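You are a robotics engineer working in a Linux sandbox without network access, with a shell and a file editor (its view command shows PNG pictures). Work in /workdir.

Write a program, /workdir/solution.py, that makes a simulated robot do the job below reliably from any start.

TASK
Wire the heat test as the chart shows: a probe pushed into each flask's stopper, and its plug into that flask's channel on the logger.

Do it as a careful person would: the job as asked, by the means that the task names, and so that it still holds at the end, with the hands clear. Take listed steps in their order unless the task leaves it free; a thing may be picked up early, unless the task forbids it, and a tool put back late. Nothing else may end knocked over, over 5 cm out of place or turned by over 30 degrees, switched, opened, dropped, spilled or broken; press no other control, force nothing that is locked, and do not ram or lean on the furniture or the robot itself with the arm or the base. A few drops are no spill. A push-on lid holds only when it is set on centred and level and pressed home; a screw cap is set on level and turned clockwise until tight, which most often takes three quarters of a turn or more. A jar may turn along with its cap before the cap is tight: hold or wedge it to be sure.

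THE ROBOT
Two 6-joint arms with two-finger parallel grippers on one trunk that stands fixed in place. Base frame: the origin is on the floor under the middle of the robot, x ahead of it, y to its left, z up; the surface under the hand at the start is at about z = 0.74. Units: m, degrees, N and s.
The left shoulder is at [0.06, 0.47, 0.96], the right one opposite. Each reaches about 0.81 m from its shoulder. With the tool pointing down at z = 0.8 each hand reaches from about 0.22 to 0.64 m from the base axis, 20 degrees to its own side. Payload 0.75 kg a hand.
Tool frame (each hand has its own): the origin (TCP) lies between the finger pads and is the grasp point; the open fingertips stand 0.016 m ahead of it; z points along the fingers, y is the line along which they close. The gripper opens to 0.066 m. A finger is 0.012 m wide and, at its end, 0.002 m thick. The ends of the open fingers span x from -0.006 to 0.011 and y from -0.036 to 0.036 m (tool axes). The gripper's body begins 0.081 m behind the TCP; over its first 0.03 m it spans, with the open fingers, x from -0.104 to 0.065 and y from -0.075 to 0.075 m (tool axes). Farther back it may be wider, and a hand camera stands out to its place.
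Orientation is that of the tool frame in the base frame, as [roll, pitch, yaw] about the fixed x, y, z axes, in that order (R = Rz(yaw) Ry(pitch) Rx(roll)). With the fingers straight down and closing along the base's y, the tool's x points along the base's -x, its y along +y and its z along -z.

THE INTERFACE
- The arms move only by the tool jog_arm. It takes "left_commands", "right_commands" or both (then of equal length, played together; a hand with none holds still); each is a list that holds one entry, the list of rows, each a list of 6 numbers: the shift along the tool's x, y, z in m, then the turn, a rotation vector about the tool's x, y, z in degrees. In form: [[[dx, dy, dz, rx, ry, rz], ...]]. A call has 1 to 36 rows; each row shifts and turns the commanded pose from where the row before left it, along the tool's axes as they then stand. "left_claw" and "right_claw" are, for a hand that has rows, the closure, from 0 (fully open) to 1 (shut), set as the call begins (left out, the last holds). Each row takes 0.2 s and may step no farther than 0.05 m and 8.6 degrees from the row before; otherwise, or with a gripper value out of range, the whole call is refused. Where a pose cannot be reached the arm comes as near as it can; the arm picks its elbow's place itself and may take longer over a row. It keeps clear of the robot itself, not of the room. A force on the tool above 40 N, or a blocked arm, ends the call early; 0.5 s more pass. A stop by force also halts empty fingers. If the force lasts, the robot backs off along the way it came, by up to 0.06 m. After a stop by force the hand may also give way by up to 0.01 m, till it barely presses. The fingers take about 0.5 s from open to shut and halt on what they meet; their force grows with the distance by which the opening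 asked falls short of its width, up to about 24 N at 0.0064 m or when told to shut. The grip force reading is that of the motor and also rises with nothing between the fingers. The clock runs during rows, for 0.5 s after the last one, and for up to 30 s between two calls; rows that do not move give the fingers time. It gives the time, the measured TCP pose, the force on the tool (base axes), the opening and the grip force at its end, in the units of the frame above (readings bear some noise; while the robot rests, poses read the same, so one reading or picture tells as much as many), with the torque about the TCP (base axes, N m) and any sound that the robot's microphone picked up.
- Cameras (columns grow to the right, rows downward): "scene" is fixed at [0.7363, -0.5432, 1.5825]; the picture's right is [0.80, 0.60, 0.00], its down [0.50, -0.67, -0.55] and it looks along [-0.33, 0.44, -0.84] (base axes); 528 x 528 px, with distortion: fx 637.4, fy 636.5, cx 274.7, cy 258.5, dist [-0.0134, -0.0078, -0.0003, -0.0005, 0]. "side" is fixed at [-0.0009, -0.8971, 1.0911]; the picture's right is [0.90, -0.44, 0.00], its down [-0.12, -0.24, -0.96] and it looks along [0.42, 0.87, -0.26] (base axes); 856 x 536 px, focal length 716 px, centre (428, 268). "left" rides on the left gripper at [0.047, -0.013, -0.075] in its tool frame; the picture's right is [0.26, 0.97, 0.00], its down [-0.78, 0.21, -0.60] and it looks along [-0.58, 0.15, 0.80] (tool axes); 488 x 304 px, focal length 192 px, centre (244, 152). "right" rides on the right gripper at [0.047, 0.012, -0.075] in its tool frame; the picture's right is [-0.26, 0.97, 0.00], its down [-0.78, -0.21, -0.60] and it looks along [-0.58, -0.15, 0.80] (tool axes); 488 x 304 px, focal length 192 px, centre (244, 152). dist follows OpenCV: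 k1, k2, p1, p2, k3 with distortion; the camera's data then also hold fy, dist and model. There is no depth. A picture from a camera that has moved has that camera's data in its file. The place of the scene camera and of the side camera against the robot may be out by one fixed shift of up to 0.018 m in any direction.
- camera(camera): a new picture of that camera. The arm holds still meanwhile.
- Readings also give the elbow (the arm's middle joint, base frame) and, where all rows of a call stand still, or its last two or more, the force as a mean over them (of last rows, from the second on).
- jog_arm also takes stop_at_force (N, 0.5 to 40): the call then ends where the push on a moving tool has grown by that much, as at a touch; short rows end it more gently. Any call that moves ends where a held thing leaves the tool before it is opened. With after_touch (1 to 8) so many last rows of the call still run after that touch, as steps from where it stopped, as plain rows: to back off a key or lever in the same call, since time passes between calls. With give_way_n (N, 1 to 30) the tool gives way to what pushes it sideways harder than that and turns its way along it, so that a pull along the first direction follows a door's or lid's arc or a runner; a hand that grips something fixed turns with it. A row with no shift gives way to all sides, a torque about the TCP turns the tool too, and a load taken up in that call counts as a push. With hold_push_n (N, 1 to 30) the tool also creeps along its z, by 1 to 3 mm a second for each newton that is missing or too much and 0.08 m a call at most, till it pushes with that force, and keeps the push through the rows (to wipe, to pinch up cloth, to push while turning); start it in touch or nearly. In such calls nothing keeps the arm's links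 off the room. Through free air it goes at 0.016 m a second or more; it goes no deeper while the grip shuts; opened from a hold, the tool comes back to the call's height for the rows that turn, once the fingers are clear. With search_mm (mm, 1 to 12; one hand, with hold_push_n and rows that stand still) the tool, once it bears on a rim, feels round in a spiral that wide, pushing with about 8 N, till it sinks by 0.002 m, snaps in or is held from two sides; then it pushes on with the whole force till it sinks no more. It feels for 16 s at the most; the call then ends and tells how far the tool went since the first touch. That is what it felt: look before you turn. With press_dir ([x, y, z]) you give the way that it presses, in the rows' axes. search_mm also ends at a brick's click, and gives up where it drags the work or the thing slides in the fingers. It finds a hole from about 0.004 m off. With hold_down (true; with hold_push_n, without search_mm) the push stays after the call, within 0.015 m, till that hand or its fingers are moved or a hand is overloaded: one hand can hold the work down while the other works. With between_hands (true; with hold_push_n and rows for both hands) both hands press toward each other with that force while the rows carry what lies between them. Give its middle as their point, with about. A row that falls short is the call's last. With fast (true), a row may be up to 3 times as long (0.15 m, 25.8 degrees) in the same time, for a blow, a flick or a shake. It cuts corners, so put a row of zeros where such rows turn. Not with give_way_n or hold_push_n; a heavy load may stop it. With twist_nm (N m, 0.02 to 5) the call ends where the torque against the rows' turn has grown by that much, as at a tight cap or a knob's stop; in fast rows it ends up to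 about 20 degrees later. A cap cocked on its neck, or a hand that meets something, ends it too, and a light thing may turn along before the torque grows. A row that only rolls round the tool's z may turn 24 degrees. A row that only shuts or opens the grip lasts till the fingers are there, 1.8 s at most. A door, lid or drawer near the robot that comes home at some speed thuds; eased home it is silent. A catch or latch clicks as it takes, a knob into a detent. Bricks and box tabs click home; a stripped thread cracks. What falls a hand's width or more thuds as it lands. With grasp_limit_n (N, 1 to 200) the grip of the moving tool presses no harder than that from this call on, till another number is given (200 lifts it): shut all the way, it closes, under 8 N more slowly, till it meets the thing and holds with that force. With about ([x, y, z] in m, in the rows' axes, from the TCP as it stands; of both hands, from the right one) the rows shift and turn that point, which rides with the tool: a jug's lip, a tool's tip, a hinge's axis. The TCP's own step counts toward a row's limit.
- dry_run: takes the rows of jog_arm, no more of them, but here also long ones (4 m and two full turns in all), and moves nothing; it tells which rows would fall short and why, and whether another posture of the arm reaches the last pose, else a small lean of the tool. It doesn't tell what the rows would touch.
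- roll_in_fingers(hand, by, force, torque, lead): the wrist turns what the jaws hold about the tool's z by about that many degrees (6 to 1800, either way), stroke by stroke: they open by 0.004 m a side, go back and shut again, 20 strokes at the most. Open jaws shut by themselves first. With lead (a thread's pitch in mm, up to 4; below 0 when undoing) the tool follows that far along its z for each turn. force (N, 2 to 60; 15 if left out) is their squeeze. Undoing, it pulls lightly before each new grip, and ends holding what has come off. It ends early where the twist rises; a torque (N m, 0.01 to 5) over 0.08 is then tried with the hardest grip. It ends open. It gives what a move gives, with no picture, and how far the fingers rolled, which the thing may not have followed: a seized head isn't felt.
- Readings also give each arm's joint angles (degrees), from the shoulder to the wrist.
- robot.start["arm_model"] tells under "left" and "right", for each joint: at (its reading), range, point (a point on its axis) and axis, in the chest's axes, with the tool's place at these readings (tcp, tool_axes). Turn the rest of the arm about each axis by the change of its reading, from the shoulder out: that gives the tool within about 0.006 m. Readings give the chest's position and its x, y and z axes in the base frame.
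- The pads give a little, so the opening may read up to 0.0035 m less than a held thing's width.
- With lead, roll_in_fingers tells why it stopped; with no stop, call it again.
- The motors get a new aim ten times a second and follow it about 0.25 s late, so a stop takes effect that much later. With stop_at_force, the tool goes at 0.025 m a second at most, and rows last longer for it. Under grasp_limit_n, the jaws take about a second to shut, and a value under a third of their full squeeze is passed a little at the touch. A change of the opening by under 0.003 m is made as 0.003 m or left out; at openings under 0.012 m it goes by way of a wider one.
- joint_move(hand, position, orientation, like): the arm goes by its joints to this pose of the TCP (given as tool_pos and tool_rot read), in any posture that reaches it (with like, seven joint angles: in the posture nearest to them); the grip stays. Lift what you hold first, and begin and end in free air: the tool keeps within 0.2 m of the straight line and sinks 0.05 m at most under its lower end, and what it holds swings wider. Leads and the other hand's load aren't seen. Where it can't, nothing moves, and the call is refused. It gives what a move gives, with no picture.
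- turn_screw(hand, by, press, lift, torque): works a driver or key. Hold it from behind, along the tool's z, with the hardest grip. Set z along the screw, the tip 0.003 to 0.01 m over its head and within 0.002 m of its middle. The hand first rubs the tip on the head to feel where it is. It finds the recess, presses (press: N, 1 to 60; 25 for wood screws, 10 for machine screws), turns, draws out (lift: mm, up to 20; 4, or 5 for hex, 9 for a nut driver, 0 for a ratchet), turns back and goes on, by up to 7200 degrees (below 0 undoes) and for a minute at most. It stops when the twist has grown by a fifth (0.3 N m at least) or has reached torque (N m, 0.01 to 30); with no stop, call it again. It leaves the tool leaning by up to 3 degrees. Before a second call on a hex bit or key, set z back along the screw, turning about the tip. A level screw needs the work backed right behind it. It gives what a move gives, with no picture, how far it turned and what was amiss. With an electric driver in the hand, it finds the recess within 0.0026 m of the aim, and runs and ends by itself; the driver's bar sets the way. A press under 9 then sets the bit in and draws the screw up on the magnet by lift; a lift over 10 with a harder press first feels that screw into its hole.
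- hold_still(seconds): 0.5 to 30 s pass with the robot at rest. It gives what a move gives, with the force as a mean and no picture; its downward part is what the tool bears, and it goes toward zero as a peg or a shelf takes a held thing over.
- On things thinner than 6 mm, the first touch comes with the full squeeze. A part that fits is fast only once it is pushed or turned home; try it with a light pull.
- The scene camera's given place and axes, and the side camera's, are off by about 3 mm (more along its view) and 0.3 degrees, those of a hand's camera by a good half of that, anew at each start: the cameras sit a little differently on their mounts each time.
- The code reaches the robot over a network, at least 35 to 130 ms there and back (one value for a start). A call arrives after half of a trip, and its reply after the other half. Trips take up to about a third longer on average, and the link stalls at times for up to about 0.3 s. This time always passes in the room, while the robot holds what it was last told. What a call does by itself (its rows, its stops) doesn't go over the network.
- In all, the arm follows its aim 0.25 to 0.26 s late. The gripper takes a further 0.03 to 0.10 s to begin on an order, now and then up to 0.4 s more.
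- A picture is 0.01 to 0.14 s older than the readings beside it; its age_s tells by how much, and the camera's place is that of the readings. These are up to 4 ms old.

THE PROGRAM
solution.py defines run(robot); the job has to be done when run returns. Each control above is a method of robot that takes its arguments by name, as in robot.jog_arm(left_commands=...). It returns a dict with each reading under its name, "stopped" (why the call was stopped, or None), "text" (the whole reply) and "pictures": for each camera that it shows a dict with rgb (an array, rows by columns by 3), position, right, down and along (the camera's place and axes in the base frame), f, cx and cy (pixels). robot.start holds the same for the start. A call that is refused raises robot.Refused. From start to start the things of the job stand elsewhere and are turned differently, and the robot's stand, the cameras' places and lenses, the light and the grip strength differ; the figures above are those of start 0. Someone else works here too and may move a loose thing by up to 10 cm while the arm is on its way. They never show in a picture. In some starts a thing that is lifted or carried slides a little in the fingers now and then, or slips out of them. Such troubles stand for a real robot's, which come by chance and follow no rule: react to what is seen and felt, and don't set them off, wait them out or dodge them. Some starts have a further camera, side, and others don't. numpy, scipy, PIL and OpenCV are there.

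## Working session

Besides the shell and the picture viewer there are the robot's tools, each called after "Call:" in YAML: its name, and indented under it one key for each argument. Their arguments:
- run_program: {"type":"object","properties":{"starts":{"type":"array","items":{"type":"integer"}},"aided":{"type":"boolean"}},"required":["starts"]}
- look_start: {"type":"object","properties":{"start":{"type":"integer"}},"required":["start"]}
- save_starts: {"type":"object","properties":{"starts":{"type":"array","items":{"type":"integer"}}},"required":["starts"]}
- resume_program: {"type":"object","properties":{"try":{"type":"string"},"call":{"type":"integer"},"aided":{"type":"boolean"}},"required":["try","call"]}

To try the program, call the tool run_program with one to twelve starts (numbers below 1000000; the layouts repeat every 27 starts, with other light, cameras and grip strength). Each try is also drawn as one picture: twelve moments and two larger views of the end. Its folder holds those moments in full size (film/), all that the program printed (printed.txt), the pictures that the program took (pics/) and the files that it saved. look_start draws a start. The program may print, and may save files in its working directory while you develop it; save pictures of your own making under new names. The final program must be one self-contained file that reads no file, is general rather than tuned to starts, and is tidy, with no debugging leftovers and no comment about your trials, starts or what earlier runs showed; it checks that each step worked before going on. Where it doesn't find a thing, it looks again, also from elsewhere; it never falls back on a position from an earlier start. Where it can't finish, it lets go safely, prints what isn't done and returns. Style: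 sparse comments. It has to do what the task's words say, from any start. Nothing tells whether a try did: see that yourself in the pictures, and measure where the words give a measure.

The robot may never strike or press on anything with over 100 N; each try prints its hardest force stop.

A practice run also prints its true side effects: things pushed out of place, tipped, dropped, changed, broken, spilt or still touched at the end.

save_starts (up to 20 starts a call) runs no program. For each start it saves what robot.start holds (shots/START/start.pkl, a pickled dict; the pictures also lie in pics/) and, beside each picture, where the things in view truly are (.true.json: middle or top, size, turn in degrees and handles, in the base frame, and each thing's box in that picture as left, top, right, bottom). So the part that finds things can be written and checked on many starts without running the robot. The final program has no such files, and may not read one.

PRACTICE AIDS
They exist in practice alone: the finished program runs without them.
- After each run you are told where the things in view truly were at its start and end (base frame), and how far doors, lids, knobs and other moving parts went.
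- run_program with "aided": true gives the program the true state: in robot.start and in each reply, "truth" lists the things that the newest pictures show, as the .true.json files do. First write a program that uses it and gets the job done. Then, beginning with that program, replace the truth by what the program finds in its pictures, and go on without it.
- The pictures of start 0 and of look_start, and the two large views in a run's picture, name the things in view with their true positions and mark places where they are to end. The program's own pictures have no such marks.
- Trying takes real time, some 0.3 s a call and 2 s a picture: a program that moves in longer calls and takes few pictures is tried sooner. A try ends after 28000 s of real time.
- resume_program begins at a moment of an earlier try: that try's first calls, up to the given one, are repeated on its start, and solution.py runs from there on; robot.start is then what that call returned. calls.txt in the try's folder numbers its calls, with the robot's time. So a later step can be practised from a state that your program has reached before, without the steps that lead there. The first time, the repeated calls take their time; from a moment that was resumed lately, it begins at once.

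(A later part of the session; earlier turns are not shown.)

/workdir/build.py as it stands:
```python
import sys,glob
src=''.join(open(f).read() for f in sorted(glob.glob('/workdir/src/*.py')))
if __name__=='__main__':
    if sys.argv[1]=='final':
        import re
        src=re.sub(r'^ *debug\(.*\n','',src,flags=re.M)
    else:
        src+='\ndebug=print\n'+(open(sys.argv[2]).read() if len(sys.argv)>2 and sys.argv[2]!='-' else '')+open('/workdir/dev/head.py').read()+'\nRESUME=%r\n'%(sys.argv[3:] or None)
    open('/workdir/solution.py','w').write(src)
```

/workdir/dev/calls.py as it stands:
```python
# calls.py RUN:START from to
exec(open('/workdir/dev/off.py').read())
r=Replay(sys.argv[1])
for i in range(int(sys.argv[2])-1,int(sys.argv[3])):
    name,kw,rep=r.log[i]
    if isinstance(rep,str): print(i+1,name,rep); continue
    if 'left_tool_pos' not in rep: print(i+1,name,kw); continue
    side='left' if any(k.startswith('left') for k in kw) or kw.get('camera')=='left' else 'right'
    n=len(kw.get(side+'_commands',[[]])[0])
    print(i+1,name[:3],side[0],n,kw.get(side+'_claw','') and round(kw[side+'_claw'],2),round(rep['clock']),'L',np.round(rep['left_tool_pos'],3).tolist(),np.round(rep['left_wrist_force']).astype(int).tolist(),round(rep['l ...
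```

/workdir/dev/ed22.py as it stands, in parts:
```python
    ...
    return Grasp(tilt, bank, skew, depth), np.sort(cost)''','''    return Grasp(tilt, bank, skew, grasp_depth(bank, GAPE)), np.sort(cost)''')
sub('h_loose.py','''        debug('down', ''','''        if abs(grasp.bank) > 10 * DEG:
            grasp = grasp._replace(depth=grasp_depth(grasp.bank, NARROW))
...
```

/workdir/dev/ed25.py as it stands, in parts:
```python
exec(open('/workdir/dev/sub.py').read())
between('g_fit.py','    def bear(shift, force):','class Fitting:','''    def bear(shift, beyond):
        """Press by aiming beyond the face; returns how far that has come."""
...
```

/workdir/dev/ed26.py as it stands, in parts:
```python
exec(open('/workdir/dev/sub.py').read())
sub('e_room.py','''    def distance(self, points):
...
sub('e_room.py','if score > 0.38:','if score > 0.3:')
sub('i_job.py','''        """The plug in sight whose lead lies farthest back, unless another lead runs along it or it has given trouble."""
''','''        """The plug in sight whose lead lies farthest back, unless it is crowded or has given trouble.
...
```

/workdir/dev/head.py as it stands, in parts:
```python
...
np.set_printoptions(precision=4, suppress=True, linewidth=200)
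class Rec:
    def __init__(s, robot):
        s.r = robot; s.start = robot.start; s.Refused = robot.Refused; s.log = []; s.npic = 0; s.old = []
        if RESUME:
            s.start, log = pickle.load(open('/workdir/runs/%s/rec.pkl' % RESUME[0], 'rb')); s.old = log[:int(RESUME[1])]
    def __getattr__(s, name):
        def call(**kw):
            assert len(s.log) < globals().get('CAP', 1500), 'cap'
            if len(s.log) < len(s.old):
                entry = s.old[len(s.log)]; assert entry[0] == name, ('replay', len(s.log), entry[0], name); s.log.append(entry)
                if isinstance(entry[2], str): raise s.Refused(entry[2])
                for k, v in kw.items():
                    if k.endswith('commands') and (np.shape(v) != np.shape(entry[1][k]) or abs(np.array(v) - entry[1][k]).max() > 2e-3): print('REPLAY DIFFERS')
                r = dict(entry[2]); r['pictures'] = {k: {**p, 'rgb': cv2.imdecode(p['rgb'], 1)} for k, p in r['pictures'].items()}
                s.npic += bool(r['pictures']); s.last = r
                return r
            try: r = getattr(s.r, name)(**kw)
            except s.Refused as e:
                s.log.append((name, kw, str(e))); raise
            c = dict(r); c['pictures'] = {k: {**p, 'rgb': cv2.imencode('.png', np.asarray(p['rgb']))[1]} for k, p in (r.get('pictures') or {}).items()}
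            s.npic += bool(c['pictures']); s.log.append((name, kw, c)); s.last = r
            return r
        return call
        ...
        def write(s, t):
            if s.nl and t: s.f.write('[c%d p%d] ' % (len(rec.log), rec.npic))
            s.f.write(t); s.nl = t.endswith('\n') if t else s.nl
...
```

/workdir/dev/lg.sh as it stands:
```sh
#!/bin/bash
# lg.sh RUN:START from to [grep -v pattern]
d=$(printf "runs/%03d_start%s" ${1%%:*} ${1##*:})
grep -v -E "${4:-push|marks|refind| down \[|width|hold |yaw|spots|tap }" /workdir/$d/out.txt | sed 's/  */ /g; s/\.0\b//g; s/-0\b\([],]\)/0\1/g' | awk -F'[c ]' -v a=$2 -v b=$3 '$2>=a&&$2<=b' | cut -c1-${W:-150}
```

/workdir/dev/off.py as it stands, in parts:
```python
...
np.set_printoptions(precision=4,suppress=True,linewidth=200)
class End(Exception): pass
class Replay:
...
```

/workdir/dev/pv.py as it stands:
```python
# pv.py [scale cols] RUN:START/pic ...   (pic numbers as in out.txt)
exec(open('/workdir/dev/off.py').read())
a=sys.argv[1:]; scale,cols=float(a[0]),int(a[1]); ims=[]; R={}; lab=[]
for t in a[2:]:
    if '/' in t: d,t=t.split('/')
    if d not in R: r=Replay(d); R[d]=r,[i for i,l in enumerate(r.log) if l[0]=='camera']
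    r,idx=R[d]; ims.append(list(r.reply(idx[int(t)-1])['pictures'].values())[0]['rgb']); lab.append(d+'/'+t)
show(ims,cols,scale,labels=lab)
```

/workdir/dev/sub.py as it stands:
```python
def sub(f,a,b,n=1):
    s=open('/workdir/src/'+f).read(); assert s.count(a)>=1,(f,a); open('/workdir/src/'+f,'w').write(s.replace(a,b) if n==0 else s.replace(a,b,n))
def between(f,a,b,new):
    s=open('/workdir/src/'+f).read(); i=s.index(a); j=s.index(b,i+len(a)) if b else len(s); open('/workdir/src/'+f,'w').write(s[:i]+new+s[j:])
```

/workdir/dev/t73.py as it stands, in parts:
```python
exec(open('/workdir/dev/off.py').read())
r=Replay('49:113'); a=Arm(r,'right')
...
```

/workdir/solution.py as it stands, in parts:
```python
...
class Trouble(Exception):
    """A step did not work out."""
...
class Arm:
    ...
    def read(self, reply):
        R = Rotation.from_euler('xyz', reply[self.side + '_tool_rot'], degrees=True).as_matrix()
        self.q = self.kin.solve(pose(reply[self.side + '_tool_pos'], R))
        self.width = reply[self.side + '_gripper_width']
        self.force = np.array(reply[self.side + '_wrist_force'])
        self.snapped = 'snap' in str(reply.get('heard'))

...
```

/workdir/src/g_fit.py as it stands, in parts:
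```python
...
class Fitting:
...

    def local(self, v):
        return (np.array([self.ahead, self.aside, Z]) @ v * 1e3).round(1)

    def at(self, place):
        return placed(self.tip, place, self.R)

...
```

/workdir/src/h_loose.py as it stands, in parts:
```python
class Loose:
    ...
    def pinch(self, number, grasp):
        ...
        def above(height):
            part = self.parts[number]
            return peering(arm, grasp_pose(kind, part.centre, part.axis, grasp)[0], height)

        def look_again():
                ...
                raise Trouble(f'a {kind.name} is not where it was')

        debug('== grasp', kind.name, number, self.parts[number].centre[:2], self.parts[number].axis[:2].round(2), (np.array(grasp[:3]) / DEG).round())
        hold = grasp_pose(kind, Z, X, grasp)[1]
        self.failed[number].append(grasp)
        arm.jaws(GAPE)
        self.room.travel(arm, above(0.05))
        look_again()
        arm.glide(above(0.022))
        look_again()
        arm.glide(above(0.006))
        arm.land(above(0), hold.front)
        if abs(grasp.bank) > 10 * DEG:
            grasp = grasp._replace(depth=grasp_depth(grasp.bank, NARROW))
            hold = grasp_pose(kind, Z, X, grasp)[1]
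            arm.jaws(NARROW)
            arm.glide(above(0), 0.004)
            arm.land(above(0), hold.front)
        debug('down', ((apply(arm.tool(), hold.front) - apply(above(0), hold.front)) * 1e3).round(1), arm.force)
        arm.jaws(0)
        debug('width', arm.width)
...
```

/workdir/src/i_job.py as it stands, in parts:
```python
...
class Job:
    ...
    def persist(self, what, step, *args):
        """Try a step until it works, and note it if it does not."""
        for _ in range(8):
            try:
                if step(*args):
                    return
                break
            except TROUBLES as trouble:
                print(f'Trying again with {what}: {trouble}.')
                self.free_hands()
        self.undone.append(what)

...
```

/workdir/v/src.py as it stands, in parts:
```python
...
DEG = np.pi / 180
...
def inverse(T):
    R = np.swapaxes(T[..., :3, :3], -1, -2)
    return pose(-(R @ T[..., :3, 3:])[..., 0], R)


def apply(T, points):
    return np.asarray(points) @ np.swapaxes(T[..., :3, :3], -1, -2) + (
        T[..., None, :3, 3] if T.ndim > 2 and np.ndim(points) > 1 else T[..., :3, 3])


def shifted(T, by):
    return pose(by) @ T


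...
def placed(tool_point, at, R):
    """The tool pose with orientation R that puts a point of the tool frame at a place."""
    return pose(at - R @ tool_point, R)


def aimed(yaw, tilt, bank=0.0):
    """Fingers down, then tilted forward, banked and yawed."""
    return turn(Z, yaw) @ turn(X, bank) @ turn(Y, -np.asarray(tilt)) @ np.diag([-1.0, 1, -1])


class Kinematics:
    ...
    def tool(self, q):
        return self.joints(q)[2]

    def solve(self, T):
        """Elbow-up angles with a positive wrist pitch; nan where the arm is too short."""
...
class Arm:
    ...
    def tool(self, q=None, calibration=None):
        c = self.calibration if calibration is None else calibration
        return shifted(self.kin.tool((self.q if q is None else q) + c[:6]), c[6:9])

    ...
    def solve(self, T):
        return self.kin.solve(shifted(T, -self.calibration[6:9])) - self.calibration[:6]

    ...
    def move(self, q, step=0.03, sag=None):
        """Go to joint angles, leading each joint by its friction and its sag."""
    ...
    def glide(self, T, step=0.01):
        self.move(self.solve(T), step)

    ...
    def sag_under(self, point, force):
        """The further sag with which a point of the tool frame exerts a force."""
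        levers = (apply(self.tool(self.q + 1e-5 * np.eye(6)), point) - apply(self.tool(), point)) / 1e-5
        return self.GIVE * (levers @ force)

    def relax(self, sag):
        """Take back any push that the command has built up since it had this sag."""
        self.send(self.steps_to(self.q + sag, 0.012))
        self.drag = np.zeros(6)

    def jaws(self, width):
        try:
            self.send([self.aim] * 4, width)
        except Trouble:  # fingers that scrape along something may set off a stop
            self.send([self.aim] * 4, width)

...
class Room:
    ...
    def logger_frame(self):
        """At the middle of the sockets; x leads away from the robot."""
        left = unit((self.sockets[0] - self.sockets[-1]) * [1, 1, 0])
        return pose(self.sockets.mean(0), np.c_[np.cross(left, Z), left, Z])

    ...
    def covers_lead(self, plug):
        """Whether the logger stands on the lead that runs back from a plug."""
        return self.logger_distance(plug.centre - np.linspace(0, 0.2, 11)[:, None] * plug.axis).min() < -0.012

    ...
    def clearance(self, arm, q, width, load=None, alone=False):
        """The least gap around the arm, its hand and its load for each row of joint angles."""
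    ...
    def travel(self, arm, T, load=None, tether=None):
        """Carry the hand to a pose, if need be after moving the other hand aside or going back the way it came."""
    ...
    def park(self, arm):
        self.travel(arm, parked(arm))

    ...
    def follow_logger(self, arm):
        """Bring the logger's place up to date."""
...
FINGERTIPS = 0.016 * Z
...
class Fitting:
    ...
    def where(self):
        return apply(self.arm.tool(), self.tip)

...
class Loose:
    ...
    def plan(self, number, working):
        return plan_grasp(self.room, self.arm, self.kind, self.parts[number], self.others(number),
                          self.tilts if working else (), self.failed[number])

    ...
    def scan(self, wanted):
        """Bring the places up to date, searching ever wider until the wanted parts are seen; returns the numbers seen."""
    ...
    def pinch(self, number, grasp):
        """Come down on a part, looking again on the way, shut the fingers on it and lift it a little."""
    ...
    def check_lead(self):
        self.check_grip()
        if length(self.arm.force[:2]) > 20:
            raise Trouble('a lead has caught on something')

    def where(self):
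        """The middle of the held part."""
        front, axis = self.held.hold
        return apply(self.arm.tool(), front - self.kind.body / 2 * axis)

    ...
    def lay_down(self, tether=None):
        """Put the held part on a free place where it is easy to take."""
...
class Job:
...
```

```bash
cd /workdir && for r in 044 045 046 047 048; do echo "=== $r"; diff <(sed '/^import sys, pickle/,$d' runs/042_start153/solution.py) <(sed '/^import sys, pickle/,$d' runs/${r}_start113/solution.py) | grep '^>' | cut -c3-150 | grep -v '^\s*$' | head -48; done | head -150; for r in 44 45 46; do W=120 dev/lg.sh $r:113 57 200 'push|aim|tap|marks|pin|hold |refind|spots|tilts|chamfer|mouth|tip moved|plans|yaw|over|down|width' | head -40; done | head -100
```

```text
=== 044
    def covers_lead(self, plug):
        """Whether the logger stands on the lead that runs back from a plug."""
        return self.logger_distance(plug.centre - np.linspace(0, 0.4, 21)[:, None] * plug.axis).min() < -0.01
        self.trapped = set()
        self.trapped = {number for number, plug in self.plugs.parts.items() if plug.score and room.covers_lead(plug)}
        debug('trapped', self.trapped)
    def work_free(self):
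        """Saw the held lead to and fro, ever farther to the front, so that it creeps out from under the logger."""
        front, middle, _ = self.room.sockets.mean(0)
        for stroke in range(5):
            x, y, z = max(front - 0.1 - 0.025 * stroke, 0.27), middle + 0.04 * (-1) ** stroke, self.room.table + 0.05
            self.carry_lead(self.probes.outward([x, y + SPAN / 2, z]), self.plugs.outward([x, y - SPAN / 2, z]))
            debug('stroke', stroke, peek(self))
        if plug in self.trapped:
            self.work_free()
            self.trapped.remove(plug)
def peek(job):
    job.left.robot.camera(camera='scene')
_wf=Job.work_free
def wf(self):
    _wf(self)
    z=self.room.table+0.05
    for (x,yl,yr) in ((0.29,0.19,-0.36),(0.27,0.20,-0.36),(0.26,0.22,-0.35),(0.26,0.25,-0.34),(0.26,0.28,-0.33)):
        self.carry_lead(self.probes.outward([x,yl,z]),self.plugs.outward([x,yr,z])); peek(self)
    raise SystemError
Job.work_free=wf
CAP=270
=== 045
    def covers_lead(self, plug):
        """Whether the logger stands on the lead that runs back from a plug."""
        return self.logger_distance(plug.centre - np.linspace(0, 0.2, 11)[:, None] * plug.axis).min() < -0.012
def plan_brace(room, arm):
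    """A hand pose with the shut fingers against the logger's front, as far to its right as the arm reaches."""
    aside, yaw, tilt = (v.ravel() for v in np.meshgrid(
        np.arange(-0.06, 0.061, 0.005), np.radians([-50, -45, -40]), np.radians([48, 53, 58])))
    spots = np.c_[np.full(len(aside), LOGGER_MIDDLE[0] - LOGGER_HALF[0] - 0.002), aside, np.full(len(aside), -0.018)]
    R = np.array([aimed(*angles) for angles in zip(yaw, tilt)])
    T = placed(FINGERTIPS, apply(room.logger_frame(), spots), R)
    ok = np.flatnonzero(arm.kin.room(arm.solve(T)) > 3 * DEG)
    if not len(ok):
        raise Trouble('the logger is out of reach')
    debug('brace', aside[ok].min())
    return T[ok[aside[ok].argmin()]]
    def free_lead(self, plug):
        """Draw a lead out from under the logger while the left hand holds the logger back."""
        room, left, plugs = self.room, self.left, self.plugs
        room.follow_logger(self.right)
        plugs.locate(plug)
        plugs.pick_up(plug)
        logger, brace = room.logger_frame(), plan_brace(room, left)
        before = shifted(brace, -0.035 * logger[:3, 0])
        left.jaws(0)
        room.travel(left, before)
        left.glide(brace)
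        debug('braced', peek(self), left.force)
        for front in (0.08, 0.12, 0.16, 0.2, 0.24):
            x, y, z = apply(logger, [-front, -0.17, -0.02])
            plugs.carry(plugs.outward([max(x, 0.25), y, z]))
            debug('drawn', peek(self), plugs.where(), left.force, self.right.force)
        left.glide(before)
        room.park(left)
        plugs.lay_down()
        return True
        for number, plug in list(self.plugs.parts.items()):
            if plug.score and self.room.covers_lead(plug):
                self.persist('the lead under the logger', self.free_lead, number)
def peek(job):
    job.left.robot.camera(camera='scene')
CAP=240
=== 046
    def covers_lead(self, plug):
        """Whether the logger stands on the lead that runs back from a plug."""
        return self.logger_distance(plug.centre - np.linspace(0, 0.2, 11)[:, None] * plug.axis).min() < -0.012
def plan_brace(room, arm):
    """A hand pose with the shut fingers against the logger's front, as far to its right as the arm reaches."""
    aside, yaw, tilt = (v.ravel() for v in np.meshgrid(
        np.arange(-0.06, 0.061, 0.005), np.radians([-50, -45, -40]), np.radians([48, 53, 58])))
    spots = np.c_[np.full(len(aside), LOGGER_MIDDLE[0] - LOGGER_HALF[0] - 0.002), aside, np.full(len(aside), -0.018)]
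    R = np.array([aimed(*angles) for angles in zip(yaw, tilt)])
    T = placed(FINGERTIPS, apply(room.logger_frame(), spots), R)
    ok = np.flatnonzero(arm.kin.room(arm.solve(T)) > 3 * DEG)
    if not len(ok):
        raise Trouble('the logger is out of reach')
    debug('brace', aside[ok].min())
    return T[ok[aside[ok].argmin()]]
    def free_lead(self, plug):
        """Draw a lead out from under the logger while the left hand holds the logger back."""
        room, left, plugs = self.room, self.left, self.plugs
        room.follow_logger(self.right)
        plugs.locate(plug)
        plan = plugs.plan(plug, False)
        if plan and room.covers_lead(plugs.parts[plug]):
            plugs.pinch(plug, plan[0])
            logger, brace = room.logger_frame(), plan_brace(room, left)
            start, end = (apply(logger, [-front, -0.22, -0.02]) for front in (0.02, min(0.24, logger[0, 3] - 0.28)))
            plugs.carry(plugs.outward(start))
            left.jaws(0)
            room.travel(left, shifted(brace, -0.03 * logger[:3, 0]))
            left.glide(brace)
            debug('braced', peek(self), left.force)
            for q in plugs.way(plugs.outward(end), None):
                self.right.move(q, 0.012)
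                debug('drawn', peek(self), plugs.where(), left.force, self.right.force)
                plugs.check_lead()
            left.glide(shifted(brace, -0.03 * logger[:3, 0]))
            room.park(left)
            plugs.lay_down()
        return True
        for number, plug in list(self.plugs.parts.items()):
            if plug.score and self.room.covers_lead(plug):
                self.persist('the lead under the logger', self.free_lead, number)
def peek(job):
    job.left.robot.camera(camera='scene')
CAP=240
=== 047
    def covers_lead(self, plug):
        """Whether the logger stands on the lead that runs back from a plug."""
        return self.logger_distance(plug.centre - np.linspace(0, 0.2, 11)[:, None] * plug.axis).min() < -0.012
def plan_brace(room, arm):
    """A hand pose with the shut fingers against the logger's front, as far to its right as the arm reaches."""
    aside, yaw, tilt = (v.ravel() for v in np.meshgrid(
        np.arange(-0.06, 0.061, 0.005), np.radians([-50, -45, -40]), np.radians([48, 53, 58])))
    spots = np.c_[np.full(len(aside), LOGGER_MIDDLE[0] - LOGGER_HALF[0] - 0.002), aside, np.full(len(aside), -0.018)]
    R = np.array([aimed(*angles) for angles in zip(yaw, tilt)])
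    T = placed(FINGERTIPS, apply(room.logger_frame(), spots), R)
    ok = np.flatnonzero(arm.kin.room(arm.solve(T)) > 3 * DEG)
    if not len(ok):
        raise Trouble('the logger is out of reach')
    debug('brace', aside[ok].min())
    return T[ok[aside[ok].argmin()]]
    def free_lead(self, plug):
        """Draw a lead out from under the logger while the left hand holds the logger back."""
        room, left, plugs = self.room, self.left, self.plugs
        room.follow_logger(self.right)
        plugs.locate(plug)
        plan = plugs.plan(plug, False)
        if plan and room.covers_lead(plugs.parts[plug]):
            plugs.pinch(plug, plan[0])
            logger, brace = room.logger_frame(), plan_brace(room, left)
            start, end = (apply(logger, [-front, -0.22, -0.02]) for front in (0.02, min(0.24, logger[0, 3] - 0.28)))
            plugs.carry(plugs.outward(start))
            left.jaws(0)
            room.travel(left, shifted(brace, -0.03 * logger[:3, 0]))
            left.glide(brace)
            debug('braced', peek(self), left.force)
            for q in plugs.way(plugs.outward(end), None):
                self.right.move(q, 0.012)
                debug('drawn', peek(self), plugs.where(), left.force, self.right.force)
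                plugs.check_lead()
[c58 p27] scan probe 1 looks; {0: [0, -1], 1: [0, -1], 2: [-1, 0], 3: [0, 0], 4: [0, 0]} 5
[c60 p28] logger 0.87 [0. 0.] 0
[c62 p29] scan plug 1 looks; {0: [0, 0], 1: [0, -1], 2: [0, 0], 3: [-1, 0], 4: [-1, 0]} 5
[c62 p29] == grasp plug 4 [ 0.4973 -0.3296] [ 0.04 -1. ] [20. 0. 0.]
[c74 p31] lay plug 4 [ 0.4 -0.38] [ 0.26 -0.97] True
[c85 p32] scan plug 1 looks; {0: [0, 0], 1: [0, -1], 2: [0, 0], 3: [3, 0], 4: [-1, -7]} 5
[c85 p32] == grasp plug 4 [ 0.3987 -0.3869] [-0.06 -1. ] [43. 0. 0.]
[c102 p36] scan probe 2 looks; {0: [2, 0], 1: [1, 0], 2: [4, 0], 3: [4, 0], 4: [-173, -134]} 5
[c105 p37] scan probe 1 looks; {0: [0, -1], 1: [0, 0], 2: [0, 0], 3: [0, 0], 4: [6, -25]} 5
[c105 p37] partner {4: 4}
[c109 p39] scan probe 1 looks; {0: [0, 0], 1: [0, 1], 2: [0, 0], 3: [0, 0], 4: [0, 0]} 5
[c109 p39] == grasp probe 4 [0.2921 0.158 ] [-0.56 0.83] [43. 0. 0.]
[c119 p41] carry plug [ 0.4 -0.39 0.82] 0.56 [-5.3 -3.3 2.1]
[c120 p41] carry plug [ 0.4 -0.36 0.79] 0.53 [-4.5 -2.2 1.9]
[c121 p41] carry probe [0.35 0.16 0.77] 0.53 [-5.1 7. 1.4]
[c122 p41] carry probe [0.4 0.17 0.79] 0.53 [-4.8 6.7 1.8]
[c123 p42] stroke 0 None
[c124 p42] carry probe [0.39 0.13 0.79] 0.49 [ 0.3 -1.9 -0.8]
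[c125 p42] carry probe [0.38 0.09 0.79] 0.45 [ 4.1 -8.8 -2.7]
[c126 p42] carry plug [ 0.4 -0.4 0.79] 0.49 [ 4.5 3.2 -2.8]
[c127 p42] carry plug [ 0.38 -0.44 0.79] 0.53 [ 5.7 3.1 -3.4]
[c128 p43] stroke 1 None
[c129 p43] carry plug [ 0.37 -0.4 0.79] 0.49 [-4.1 -2.6 2. ]
[c130 p43] carry probe [0.37 0.13 0.78] 0.53 [ 5.7 -8.4 -3.6]
[c131 p43] carry plug [ 0.35 -0.36 0.79] 0.49 [-3.4 -2.9 1.8]
[c132 p43] carry probe [0.36 0.17 0.79] 0.53 [ 5.5 -6.6 -4.5]
[c133 p44] stroke 2 None
[c134 p44] carry probe [0.34 0.13 0.79] 0.49 [-5.1 8.3 1.3]
[c135 p44] carry probe [0.33 0.09 0.79] 0.45 [-4.6 10.2 1.8]
[c136 p44] carry plug [ 0.35 -0.4 0.79] 0.49 [ 4.1 3. -4.1]
[c137 p44] carry plug [ 0.33 -0.43 0.79] 0.52 [ 6.1 6.8 -5.8]
[c138 p45] stroke 3 None
[c139 p45] carry plug [ 0.32 -0.4 0.79] 0.49 [-2.8 -1.2 2. ]
[c140 p45] carry probe [0.32 0.13 0.78] 0.53 [ 4. -9.3 -4.4]
[c141 p45] carry plug [ 0.31 -0.36 0.79] 0.49 [-3.4 -2.8 1.9]
[c142 p45] carry probe [0.31 0.17 0.79] 0.53 [ 5.3 -9. -3.6]
[c143 p46] stroke 4 None
[c144 p46] carry probe [0.29 0.19 0.79] 0.55 [ 5. -9.6 -3.4]
[c145 p46] carry plug [ 0.29 -0.36 0.79] 0.55 [ 3.1 4.1 -3.3]
[c147 p47] carry plug [ 0.27 -0.36 0.79] 0.55 [ 5.9 4.6 -4.9]
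[c58 p27] logger 0.88 [0. 0.] 0
[c60 p28] scan plug 1 looks; {0: [0, 0], 1: [0, -1], 2: [0, 0], 3: [-1, 0], 4: [-1, 0]} 5
[c60 p28] == grasp plug 4 [ 0.4975 -0.3297] [ 0.04 -1. ] [20. 0. 0.]
[c74 p30] brace -0.020000000000000018
[c80 p31] braced None [-5.1 10.2 3.3]
[c86 p32] drawn None [ 0.3987 -0.2936 0.774 ] [0.4 0.1 2.6] [-0.6 -0.9 3.4]
[c88 p33] drawn None [ 0.3635 -0.2797 0.7705] [0.4 0.1 2.6] [ 7. 4.6 -3.6]
[c90 p34] drawn None [ 0.3246 -0.2766 0.7716] [0.4 0.1 2.6] [ 4.7 4.4 -4.1]
[c92 p35] drawn None [ 0.2822 -0.2682 0.7704] [0.4 0.1 2.6] [ 5.6 6.6 -4.4]
[c94 p36] drawn None [ 0.2506 -0.2651 0.7723] [0.4 0.1 2.6] [ 8.1 6.8 -3.8]
[c96 p36] Trying again with the lead under the logger: the left arm was stopped (stopped in row 32 (left hand): the forc
[c97 p36] lay plug 4 [ 0.4 -0.38] [ 0.26 -0.97] True
[c110 p37] logger 0.79 [-52. 10.] -24
[c112 p38] scan plug 1 looks; {0: [-4, -9], 1: [0, 0], 2: [0, -1], 3: [25, -14], 4: [5, 0]} 5
[c112 p38] == grasp plug 4 [ 0.4048 -0.3799] [ 0.33 -0.95] [43. 0. 0.]
[c126 p40] brace -0.06
[c132 p41] braced None [-2. 8.1 2.6]
[c138 p42] drawn None [ 0.3008 -0.1975 0.7716] [ 4.3 -1.4 1.6] [-3.5 -5.9 2.6]
[c140 p43] drawn None [ 0.2733 -0.1776 0.7688] [ 4.3 -1.4 1.6] [-0.3 -5.6 1.4]
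[c142 p44] drawn None [ 0.2592 -0.1619 0.7683] [ 4.3 -1.4 1.6] [-0.2 -8.7 0.8]
[c144 p45] drawn None [ 0.2633 -0.1441 0.7676] [ 4.3 -1.4 1.6] [-0.7 -7.9 1.3]
[c146 p46] drawn None [ 0.265 -0.1239 0.7677] [ 4.3 -1.4 1.6] [-1.1 -9.8 2.5]
[c150 p46] Trying again with the lead under the logger: the left arm was held back.
[c151 p46] lay plug 4 [ 0.3 -0.38] [-0.26 -0.97] True
[c153 p46] Going on although no free way for the right hand.
[c153 p46] lay plug 4 [ 0.46 -0.4 ] [ 0.87 -0.5 ] True
[c153 p46] Going on although no free way for the right hand.
[c153 p46] lay plug 4 [ 0.38 -0.38] [ 0.71 -0.71] True
[c153 p46] Going on although no free way for the right hand.
[c156 p46] Trying again with the lead under the logger: no free way for the right hand.
[c156 p46] Trying again with the lead under the logger: no free way for the right hand.
[c156 p46] Trying again with the lead under the logger: no free way for the right hand.
[c156 p46] Trying again with the lead under the logger: no free way for the right hand.
[c156 p46] Trying again with the lead under the logger: no free way for the right hand.
[c156 p46] Trying again with the lead under the logger: no free way for the right hand.
[c158 p46] Trying again with the plug for socket 1: no free way for the left hand.
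[c158 p46] Trying again with the plug for socket 1: no free way for the left hand.
[c158 p46] Trying again with the plug for socket 1: no free way for the left hand.
[c158 p46] Trying again with the plug for socket 1: no free way for the left hand.
[c158 p46] Trying again with the plug for socket 1: no free way for the left hand.
[c58 p27] logger 0.88 [0. 0.] 0
[c60 p28] scan plug 1 looks; {0: [0, 0], 1: [0, -1], 2: [0, 0], 3: [-1, 0], 4: [-1, 1]} 5
[c60 p28] == grasp plug 4 [ 0.4975 -0.3293] [ 0.04 -1. ] [20. 0. 0.]
[c70 p30] brace -0.020000000000000018
[c77 p31] braced None [-5. 9.2 3.8]
[c79 p32] drawn None [ 0.4056 -0.3148 0.7702] [-5. 9.2 3.8] [10.1 4.1 -5.2]
[c81 p33] drawn None [ 0.3577 -0.3019 0.7737] [-5. 9.2 3.8] [ 8.4 3.8 -3.9]
[c83 p34] drawn None [ 0.3053 -0.3014 0.7747] [-5. 9.2 3.8] [ 8.1 3.4 -2.2]
[c85 p35] drawn None [ 0.2565 -0.3108 0.7748] [-5. 9.2 3.8] [ 7.8 5.7 -4. ]
[c85 p35] Trying again with the lead under the logger: a plug has slipped out.
[c95 p36] logger 0.8 [-12. -20.] -8
[c99 p38] scan plug 2 looks; {0: [-68, 17], 1: [10, -7], 2: [0, 0], 3: [-22, 11], 4: [-139, -83]} 5
[c108 p41] scan probe 3 looks; {0: [-1, -7], 1: [0, -1], 2: [3, 1], 3: [3, 0], 4: [32, -122]} 5
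[c110 p42] logger 0.85 [2. 0.] 0
[c112 p43] scan plug 1 looks; {0: [0, 0], 1: [0, 1], 2: [0, 0], 3: [1, 0], 4: [0, 0]} 5
[c112 p43] == grasp plug 3 [ 0.3734 -0.229 ] [-0.48 -0.88] [43. -8. 6.]
[c131 p47] scan probe 2 looks; {0: [0, 0], 1: [-1, 1], 2: [0, 0], 3: [0, -21], 4: [0, 0]} 5
[c131 p47] partner {3: 3}
[c135 p49] scan probe 1 looks; {0: [0, 0], 1: [1, 0], 2: [0, 0], 3: [0, 0], 4: [0, 0]} 5
[c135 p49] == grasp probe 3 [0.402 0.3609] [-0.01 1. ] [43. 0. 0.]
```

```bash
cd /workdir && cat > dev/e14.py <<'EOF'

def peek(job):
    job.left.robot.camera(camera='side')
def wire(self):
    room, left, right, plugs = self.room, self.left, self.right, self.plugs
    room.follow_logger(right)
    plugs.scan([])
    plug = [n for n,p in plugs.parts.items() if room.covers_lead(p)][0]
    plugs.pinch(plug, plugs.plan(plug, False)[0])
    logger = room.logger_frame()
    T = placed(FINGERTIPS, apply(logger, [0.015, 0.085, 0]), aimed(-45*DEG, 35*DEG))
    print('room', left.kin.room(left.solve(T))/DEG, room.clearance(left, left.solve(shifted(T,0.03*Z))[None], 0))
    left.jaws(0)
    room.travel(left, shifted(T, 0.04*Z))
    left.glide(shifted(T, 0.008*Z))
    sag = left.sag()
    left.move(left.solve(T), 0.006, sag + left.sag_under(FINGERTIPS, -14*Z))
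    print('pressed', left.force, apply(left.tool(), FINGERTIPS)); peek(self)
    start, here = right.tool(), apply(inverse(logger), plugs.where())
    print('here', here)
    for out in np.arange(0.02, 0.27, 0.03):
        right.glide(shifted(start, logger[:3,:3] @ [max(-0.02-here[0], -out), -out, 0]), 0.006)
        print('out', round(out,2), plugs.where(), right.force, right.width, left.force); peek(self)
        plugs.check_lead()
    left.relax(sag); left.glide(shifted(T, 0.04*Z))
    room.park(left)
    peek(self)
    plugs.lay_down()
    peek(self)
    room.follow_logger(right)
    self.probes.scan([])
Job.wire=wire
CAP=240
EOF
python3 build.py dev dev/e14.py 043_start113 56
```

```text
(no output)
```

Call:
resume_program:
  try: "043_start113"
  call: 56

```text
start 113: the program ran to its end; ended at 130 s after 20 calls; force stops 0; side effects: heat logger is still touched; picture: runs/052_start113/film.png
truly, at the start (base frame, m): probe lead middle [0.262, 0.08, 0.743]; temperature probe middle [0.262, 0.424, 0.747], turned 0.0 degrees; logger plug middle [0.257, -0.243, 0.747], turned 180.0 degrees; probe lead middle [0.284, -0.027, 0.743]; temperature probe middle [0.301, 0.305, 0.747], turned -3.0 degrees; logger plug middle [0.266, -0.337, 0.747], turned 177.0 degrees; probe lead middle [0.361, 0.045, 0.743]; temperature probe middle [0.361, 0.389, 0.747], turned 0.0 degrees; logger plug middle [0.359, -0.278, 0.747], turned 180.0 degrees; probe lead middle [0.402, 0.071, 0.743]; temperature probe middle [0.4, 0.403, 0.747], turned 0.0 degrees; logger plug middle [0.399, -0.24, 0.747], turned 180.0 degrees; probe lead middle [0.485, -0.004, 0.742]; temperature probe middle [0.459, 0.339, 0.747], turned 4.0 degrees; logger plug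 middle [0.502, -0.327, 0.747], turned -176.0 degrees; temperature logger middle [0.542, -0.136, 0.765], turned -99.0 degrees
truly, at the end (base frame, m): probe lead middle [0.262, 0.08, 0.743]; temperature probe middle [0.262, 0.424, 0.747], turned 0.0 degrees; logger plug middle [0.257, -0.243, 0.747], turned 180.0 degrees; probe lead middle [0.284, -0.027, 0.743]; temperature probe middle [0.301, 0.305, 0.747], turned -3.0 degrees; logger plug middle [0.266, -0.337, 0.747], turned 177.0 degrees; probe lead middle [0.361, 0.045, 0.743]; temperature probe middle [0.361, 0.389, 0.747], turned 0.0 degrees; logger plug middle [0.359, -0.278, 0.747], turned 180.0 degrees; probe lead middle [0.402, 0.071, 0.743]; temperature probe middle [0.4, 0.403, 0.747], turned 0.0 degrees; logger plug middle [0.399, -0.24, 0.747], turned 180.0 degrees; probe lead middle [0.486, -0.014, 0.744]; temperature probe middle [0.468, 0.326, 0.748], turned -167.0 degrees; logger plug middle [0.493, -0.331, 0.748], turned -20.0 degrees; temperature logger middle [0.534, -0.139, 0.765], turned -103.0 degrees
[c76 p31] Traceback (most recent call last):
```

```bash
cd /workdir && tail -22 runs/052_start113/out.txt | cut -c1-200; python3 dev/calls.py 52:113 68 76
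```

```text
[c74 p30] pressed [-4.4  3.5 25.9] [ 0.5359 -0.0513  0.7943]
[c75 p31] here [ 0.0197 -0.1928 -0.0291]
[c76 p31] Traceback (most recent call last):
  File "solution.py", line 2074, in run
    try: _run(rec)
         ~~~~^^^^^
  File "solution.py", line 2000, in run
    job.wire()
    ~~~~~~~~^^
  File "solution.py", line 2025, in wire
    right.glide(shifted(start, logger[:3,:3] @ [max(-0.02-here[0], -out), -out, 0]), 0.006)
    ~~~~~~~~~~~^^^^^^^^^^^^^^^^^^^^^^^^^^^^^^^^^^^^^^^^^^^^^^^^^^^^^^^^^^^^^^^^^^^^^^^^^^^^
  File "solution.py", line 233, in glide
    self.move(self.solve(T), step)
    ~~~~~~~~~^^^^^^^^^^^^^^^^^^^^^
  File "solution.py", line 227, in move
    self.send(self.steps_to(q + drag + sag, step))
    ~~~~~~~~~^^^^^^^^^^^^^^^^^^^^^^^^^^^^^^^^^^^^^
  File "solution.py", line 204, in send
    raise Trouble(f"the {self.side} arm was stopped ({reply['stopped']})")
<run_path>.Trouble: the right arm was stopped (stopped in row 6 (right hand): the held thing left the tool; the commanded pose is now the measured one)
[c76 p31] 
68 jog r 4 1.0 116 L [0.298, 0.421, 1.081] [1, 0, 0] 66.0 R [0.497, -0.324, 0.757] [-6, -3, 2] 12.8  
69 jog r 3  118 L [0.298, 0.421, 1.081] [0, 0, 0] 66.0 R [0.495, -0.321, 0.77] [1, 2, -6] 12.8  
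70 jog l 4 1.0 119 L [0.299, 0.421, 1.081] [3, 0, 2] 0.0 R [0.495, -0.32, 0.771] [1, 2, -5] 12.8  
71 jog l 19  124 L [0.522, -0.05, 0.879] [-7, 9, 0] 0.0 R [0.496, -0.32, 0.772] [1, 2, -6] 12.8  
72 jog l 2  125 L [0.528, -0.047, 0.841] [2, 0, 3] 0.0 R [0.496, -0.32, 0.773] [2, 2, -5] 12.8  
73 jog l 4  126 L [0.529, -0.045, 0.809] [-1, 0, 5] 0.0 R [0.496, -0.32, 0.773] [1, 2, -4] 12.8  
74 jog l 8  128 L [0.53, -0.046, 0.809] [-4, 4, 26] 0.0 R [0.496, -0.319, 0.774] [2, 1, -4] 12.8  
75 camera {'camera': 'side'}
76 jog r 6  130 L [0.528, -0.048, 0.809] [-6, 7, 1] 0.0 R [0.478, -0.336, 0.77] [-1, -1, -1] 0.0  stopped in row 6 (right hand): the held thing left the tool; the commanded pose is now the measured one
```

```bash
cd /workdir && cat > dev/e14.py <<'EOF'

def peek(job):
    job.left.robot.camera(camera='side')
def wire(self):
    room, left, right, plugs = self.room, self.left, self.right, self.plugs
    room.follow_logger(right)
    plugs.scan([])
    plug = [n for n,p in plugs.parts.items() if room.covers_lead(p)][0]
    plugs.pinch(plug, plugs.plan(plug, False)[0])
    logger = room.logger_frame()
    start, here = right.tool(), apply(inverse(logger), plugs.where())
    print('here', here)
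    for out in np.arange(0.02, 0.27, 0.03):
        right.glide(shifted(start, logger[:3,:3] @ [max(-0.02-here[0], -0.3*out), -out, 0]), 0.006)
        print('out', round(out,2), plugs.where(), right.force, right.width, left.force); peek(self)
        plugs.check_lead()
    plugs.lay_down()
    peek(self)
    room.follow_logger(right)
    self.probes.scan([])
Job.wire=wire
CAP=240
EOF
python3 build.py dev dev/e14.py 043_start113 56
```

```text
(no output)
```

Call:
resume_program:
  try: "043_start113"
  call: 56

```text
start 113: the program ran to its end; ended at 141 s after 34 calls; force stops 1, the hardest at 42 N; side effects: heat lead plug is still touched; picture: runs/053_start113/film.png
truly, at the start (base frame, m): probe lead middle [0.262, 0.08, 0.743]; temperature probe middle [0.262, 0.424, 0.747], turned 0.0 degrees; logger plug middle [0.257, -0.243, 0.747], turned 180.0 degrees; probe lead middle [0.284, -0.027, 0.743]; temperature probe middle [0.301, 0.305, 0.747], turned -3.0 degrees; logger plug middle [0.266, -0.337, 0.747], turned 177.0 degrees; probe lead middle [0.361, 0.045, 0.743]; temperature probe middle [0.361, 0.389, 0.747], turned 0.0 degrees; logger plug middle [0.359, -0.278, 0.747], turned 180.0 degrees; probe lead middle [0.402, 0.071, 0.743]; temperature probe middle [0.4, 0.403, 0.747], turned 0.0 degrees; logger plug middle [0.399, -0.24, 0.747], turned 180.0 degrees; probe lead middle [0.485, -0.004, 0.742]; temperature probe middle [0.459, 0.339, 0.747], turned 4.0 degrees; logger plug middle [0.502, -0.327, 0.747], turned -176.0 degrees; temperature logger middle [0.542, -0.136, 0.765], turned -99.0 degrees
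truly, at the end (base frame, m): probe lead middle [0.262, 0.08, 0.743]; temperature probe middle [0.262, 0.424, 0.747], turned 0.0 degrees; logger plug middle [0.257, -0.243, 0.747], turned 180.0 degrees; probe lead middle [0.284, -0.027, 0.743]; temperature probe middle [0.301, 0.305, 0.747], turned -3.0 degrees; logger plug middle [0.266, -0.337, 0.747], turned 177.0 degrees; probe lead middle [0.361, 0.045, 0.743]; temperature probe middle [0.361, 0.389, 0.747], turned 0.0 degrees; logger plug middle [0.359, -0.278, 0.747], turned 180.0 degrees; probe lead middle [0.401, 0.071, 0.743]; temperature probe middle [0.4, 0.403, 0.747], turned 0.0 degrees; logger plug middle [0.399, -0.24, 0.747], turned -179.0 degrees; probe lead middle [0.492, -0.185, 0.743]; temperature probe middle [0.504, 0.033, 0.754], turned -37.0 degrees; logger plug middle [0.41, -0.392, 0.774], turned 143.0 degrees; temperature logger middle [0.484, -0.259, 0.765], turned -109.0 degrees
[c90 p39] Traceback (most recent call last):
```

```bash
cd /workdir && grep -E "out |here|lay|Trouble" runs/053_start113/out.txt | cut -c1-200; python3 dev/pv.py 0.55 3 53:113/31 32 33 34 35 36 37 38 39
```

```text
[c70 p30] here [ 0.0197 -0.1928 -0.0302]
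[c71 p30] out 0.02 [ 0.4872 -0.334   0.7631] [ 8.3  7.6 -5.3] 0.0127 [ 4.6 -1.1  2.3]
[c73 p31] out 0.05 [ 0.4703 -0.3586  0.7584] [ 6.7  9.3 -5.1] 0.0127 [ 4.6 -1.1  2.3]
[c75 p32] out 0.08 [ 0.4589 -0.3865  0.7592] [ 6.9  9.1 -4.2] 0.0127 [ 4.6 -1.1  2.3]
[c77 p33] out 0.11 [ 0.4451 -0.4292  0.7628] [ 7.   8.  -4.9] 0.0127 [ 4.6 -1.1  2.3]
[c79 p34] out 0.14 [ 0.4337 -0.4585  0.7631] [ 7.6  7.3 -5.7] 0.0127 [ 4.6 -1.1  2.3]
[c81 p35] out 0.17 [ 0.4285 -0.4892  0.7636] [ 7.1  7.3 -5.2] 0.0127 [ 4.6 -1.1  2.3]
[c83 p36] out 0.2 [ 0.4236 -0.5188  0.7612] [ 7.4  6.8 -4.6] 0.0127 [ 4.6 -1.1  2.3]
[c85 p37] out 0.23 [ 0.4177 -0.5471  0.7622] [ 6.9  5.6 -5.1] 0.0127 [ 4.6 -1.1  2.3]
[c87 p38] out 0.26 [ 0.4123 -0.5735  0.7593] [ 3.1  7.6 -0.4] 0.0127 [ 4.6 -1.1  2.3]
[c88 p39] lay plug 4 [ 0.4  -0.38] [ 0.26 -0.97] True
    plugs.lay_down()
  File "solution.py", line 1727, in lay_down
    raise Trouble(f"the {self.side} arm was stopped ({reply['stopped']})")
<run_path>.Trouble: the right arm was stopped (stopped in row 4 (right hand): the force on the tool passed its limit at 42 N (the readings are from after the stop); the commanded pose is now the measu
```

View /workdir/v/a.png

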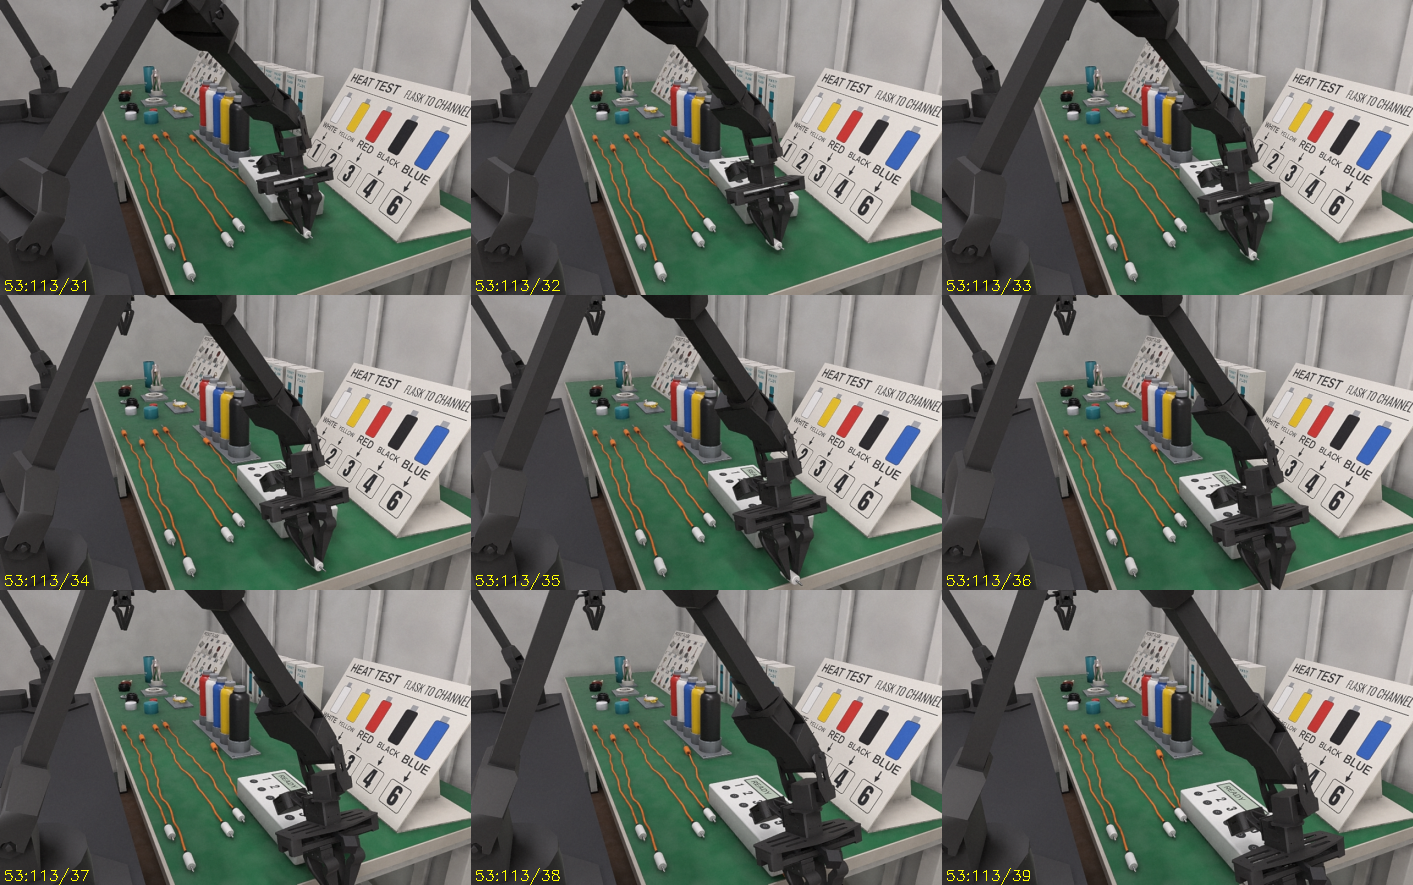

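```bash
cd /workdir && grep -E "seat|All leads|Not done" runs/051_start140/out.txt | tail -4; cat > dev/ed27.py <<'EOF'
exec(open('/workdir/dev/sub.py').read())
sub('h_loose.py','''        arm.glide(above(0.022))
        look_again()
''','''        arm.glide(above(0.022))
        if arm.force[2] > 14:
            raise Trouble(f'something is in the way to a {kind.name}')
        look_again()
''')
sub('i_job.py','for _ in range(8):','for _ in range(12):')
between('g_fit.py','    def local(self, v):','    def at(self, place):','')
import re
s=open('/workdir/src/g_fit.py').read()
s=re.sub(r'self\.local\(', 'local(self, ', s)
open('/workdir/src/g_fit.py','w').write(s)
h=open('/workdir/dev/head.py').read()
if 'def local' not in h:
    open('/workdir/dev/head.py','w').write(h.replace('class Rec:','def local(f, v): return (np.array([f.ahead, f.aside, Z]) @ v * 1e3).round(1)\nclass Rec:'))
o=open('/workdir/dev/off.py').read()
if 'def local' not in o:
    open('/workdir/dev/off.py','w').write(o.replace('class End(','def local(f, v): return (np.array([f.ahead, f.aside, Z]) @ v * 1e3).round(1)\nclass End('))
EOF
python3 dev/ed27.py && python3 build.py final && python3 - <<'EOF'
import ast,re,collections
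src=open('/workdir/solution.py').read()
tree=ast.parse(src)
words=collections.Counter(re.findall(r'[A-Za-z_]\w*',re.sub(r'""".*?"""','',src,flags=re.S)))
for n in ast.walk(tree):
    if isinstance(n,(ast.FunctionDef,ast.ClassDef)) and words[n.name]<2: print('unused def',n.name)
for n in tree.body:
    if isinstance(n,ast.Assign):
        for t in ast.walk(n.targets[0]):
            if isinstance(t,ast.Name) and words[t.id]<2: print('unused const',t.id)
    if isinstance(n,(ast.Import,ast.ImportFrom)):
        for a in n.names:
            if words[a.asname or a.name]<2: print('unused import',a.name)
for f in ast.walk(tree):
    if isinstance(f,ast.FunctionDef):
        st=collections.Counter(); ld=collections.Counter()
        for n in ast.walk(f):
            if isinstance(n,ast.Name): (st if isinstance(n.ctx,ast.Store) else ld)[n.id]+=1
        for a in f.args.args: st[a.arg]+=1
        for k in st:
            if not ld[k] and k not in('_','self'): print('unused local',f.name,k)
at=collections.Counter(); al=collections.Counter()
for n in ast.walk(tree):
    if isinstance(n,ast.Attribute): (at if isinstance(n.ctx,ast.Store) else al)[n.attr]+=1
print('unused attr',[k for k in at if not al[k]])
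print(len(src.split('\n')),'lines; long:',sum(len(l)>120 for l in src.split('\n')),max(map(len,src.split('\n'))))
print([l.strip() for l in src.split('\n') if '#' in l])
print('debug' in src,'peek' in src,'open(' in src)
EOF
```

```text
[c662 p114] seat True 0.8
[c1178 p213] seat True 1.5
[c1229 p219] seat True 1.0
[c1231 p219] All leads are wired as the chart shows.
unused def wrap
unused def run
unused def at_height
unused local along_pin strip
unused attr []
1969 lines; long: 30 140
['TROUBLES = Trouble, ValueError, IndexError, cv2.error  # an odd picture can also break a fit', 'GIVE = np.array([0.2, 0.21, 0.19, 0.95, 0.39, 2.5]) * DEG  # for each N m', 'except Trouble:  # fingers that scrape along something may set off a stop', '# An opening is a dark spot of the first radius, with plain ground at the second.', 'SPAN = 0.53  # from a probe to its plug, with the lead just slack', 'if kind is PROBE:  # leads have its colour, but are thinner', '# The sockets repeat, so a match that is a socket away has to be plainly better.', 'MM = 4  # samples in a millimetre of a strip', '# The springy lead may swing the part round once it is let go.', 'if length((self.where() - place)[:2]) > 0.0045:  # the part has turned in the fingers', '# x, y, z, yaw, tilt and bank of the left hand; the right one mirrors them.']
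False False False
```

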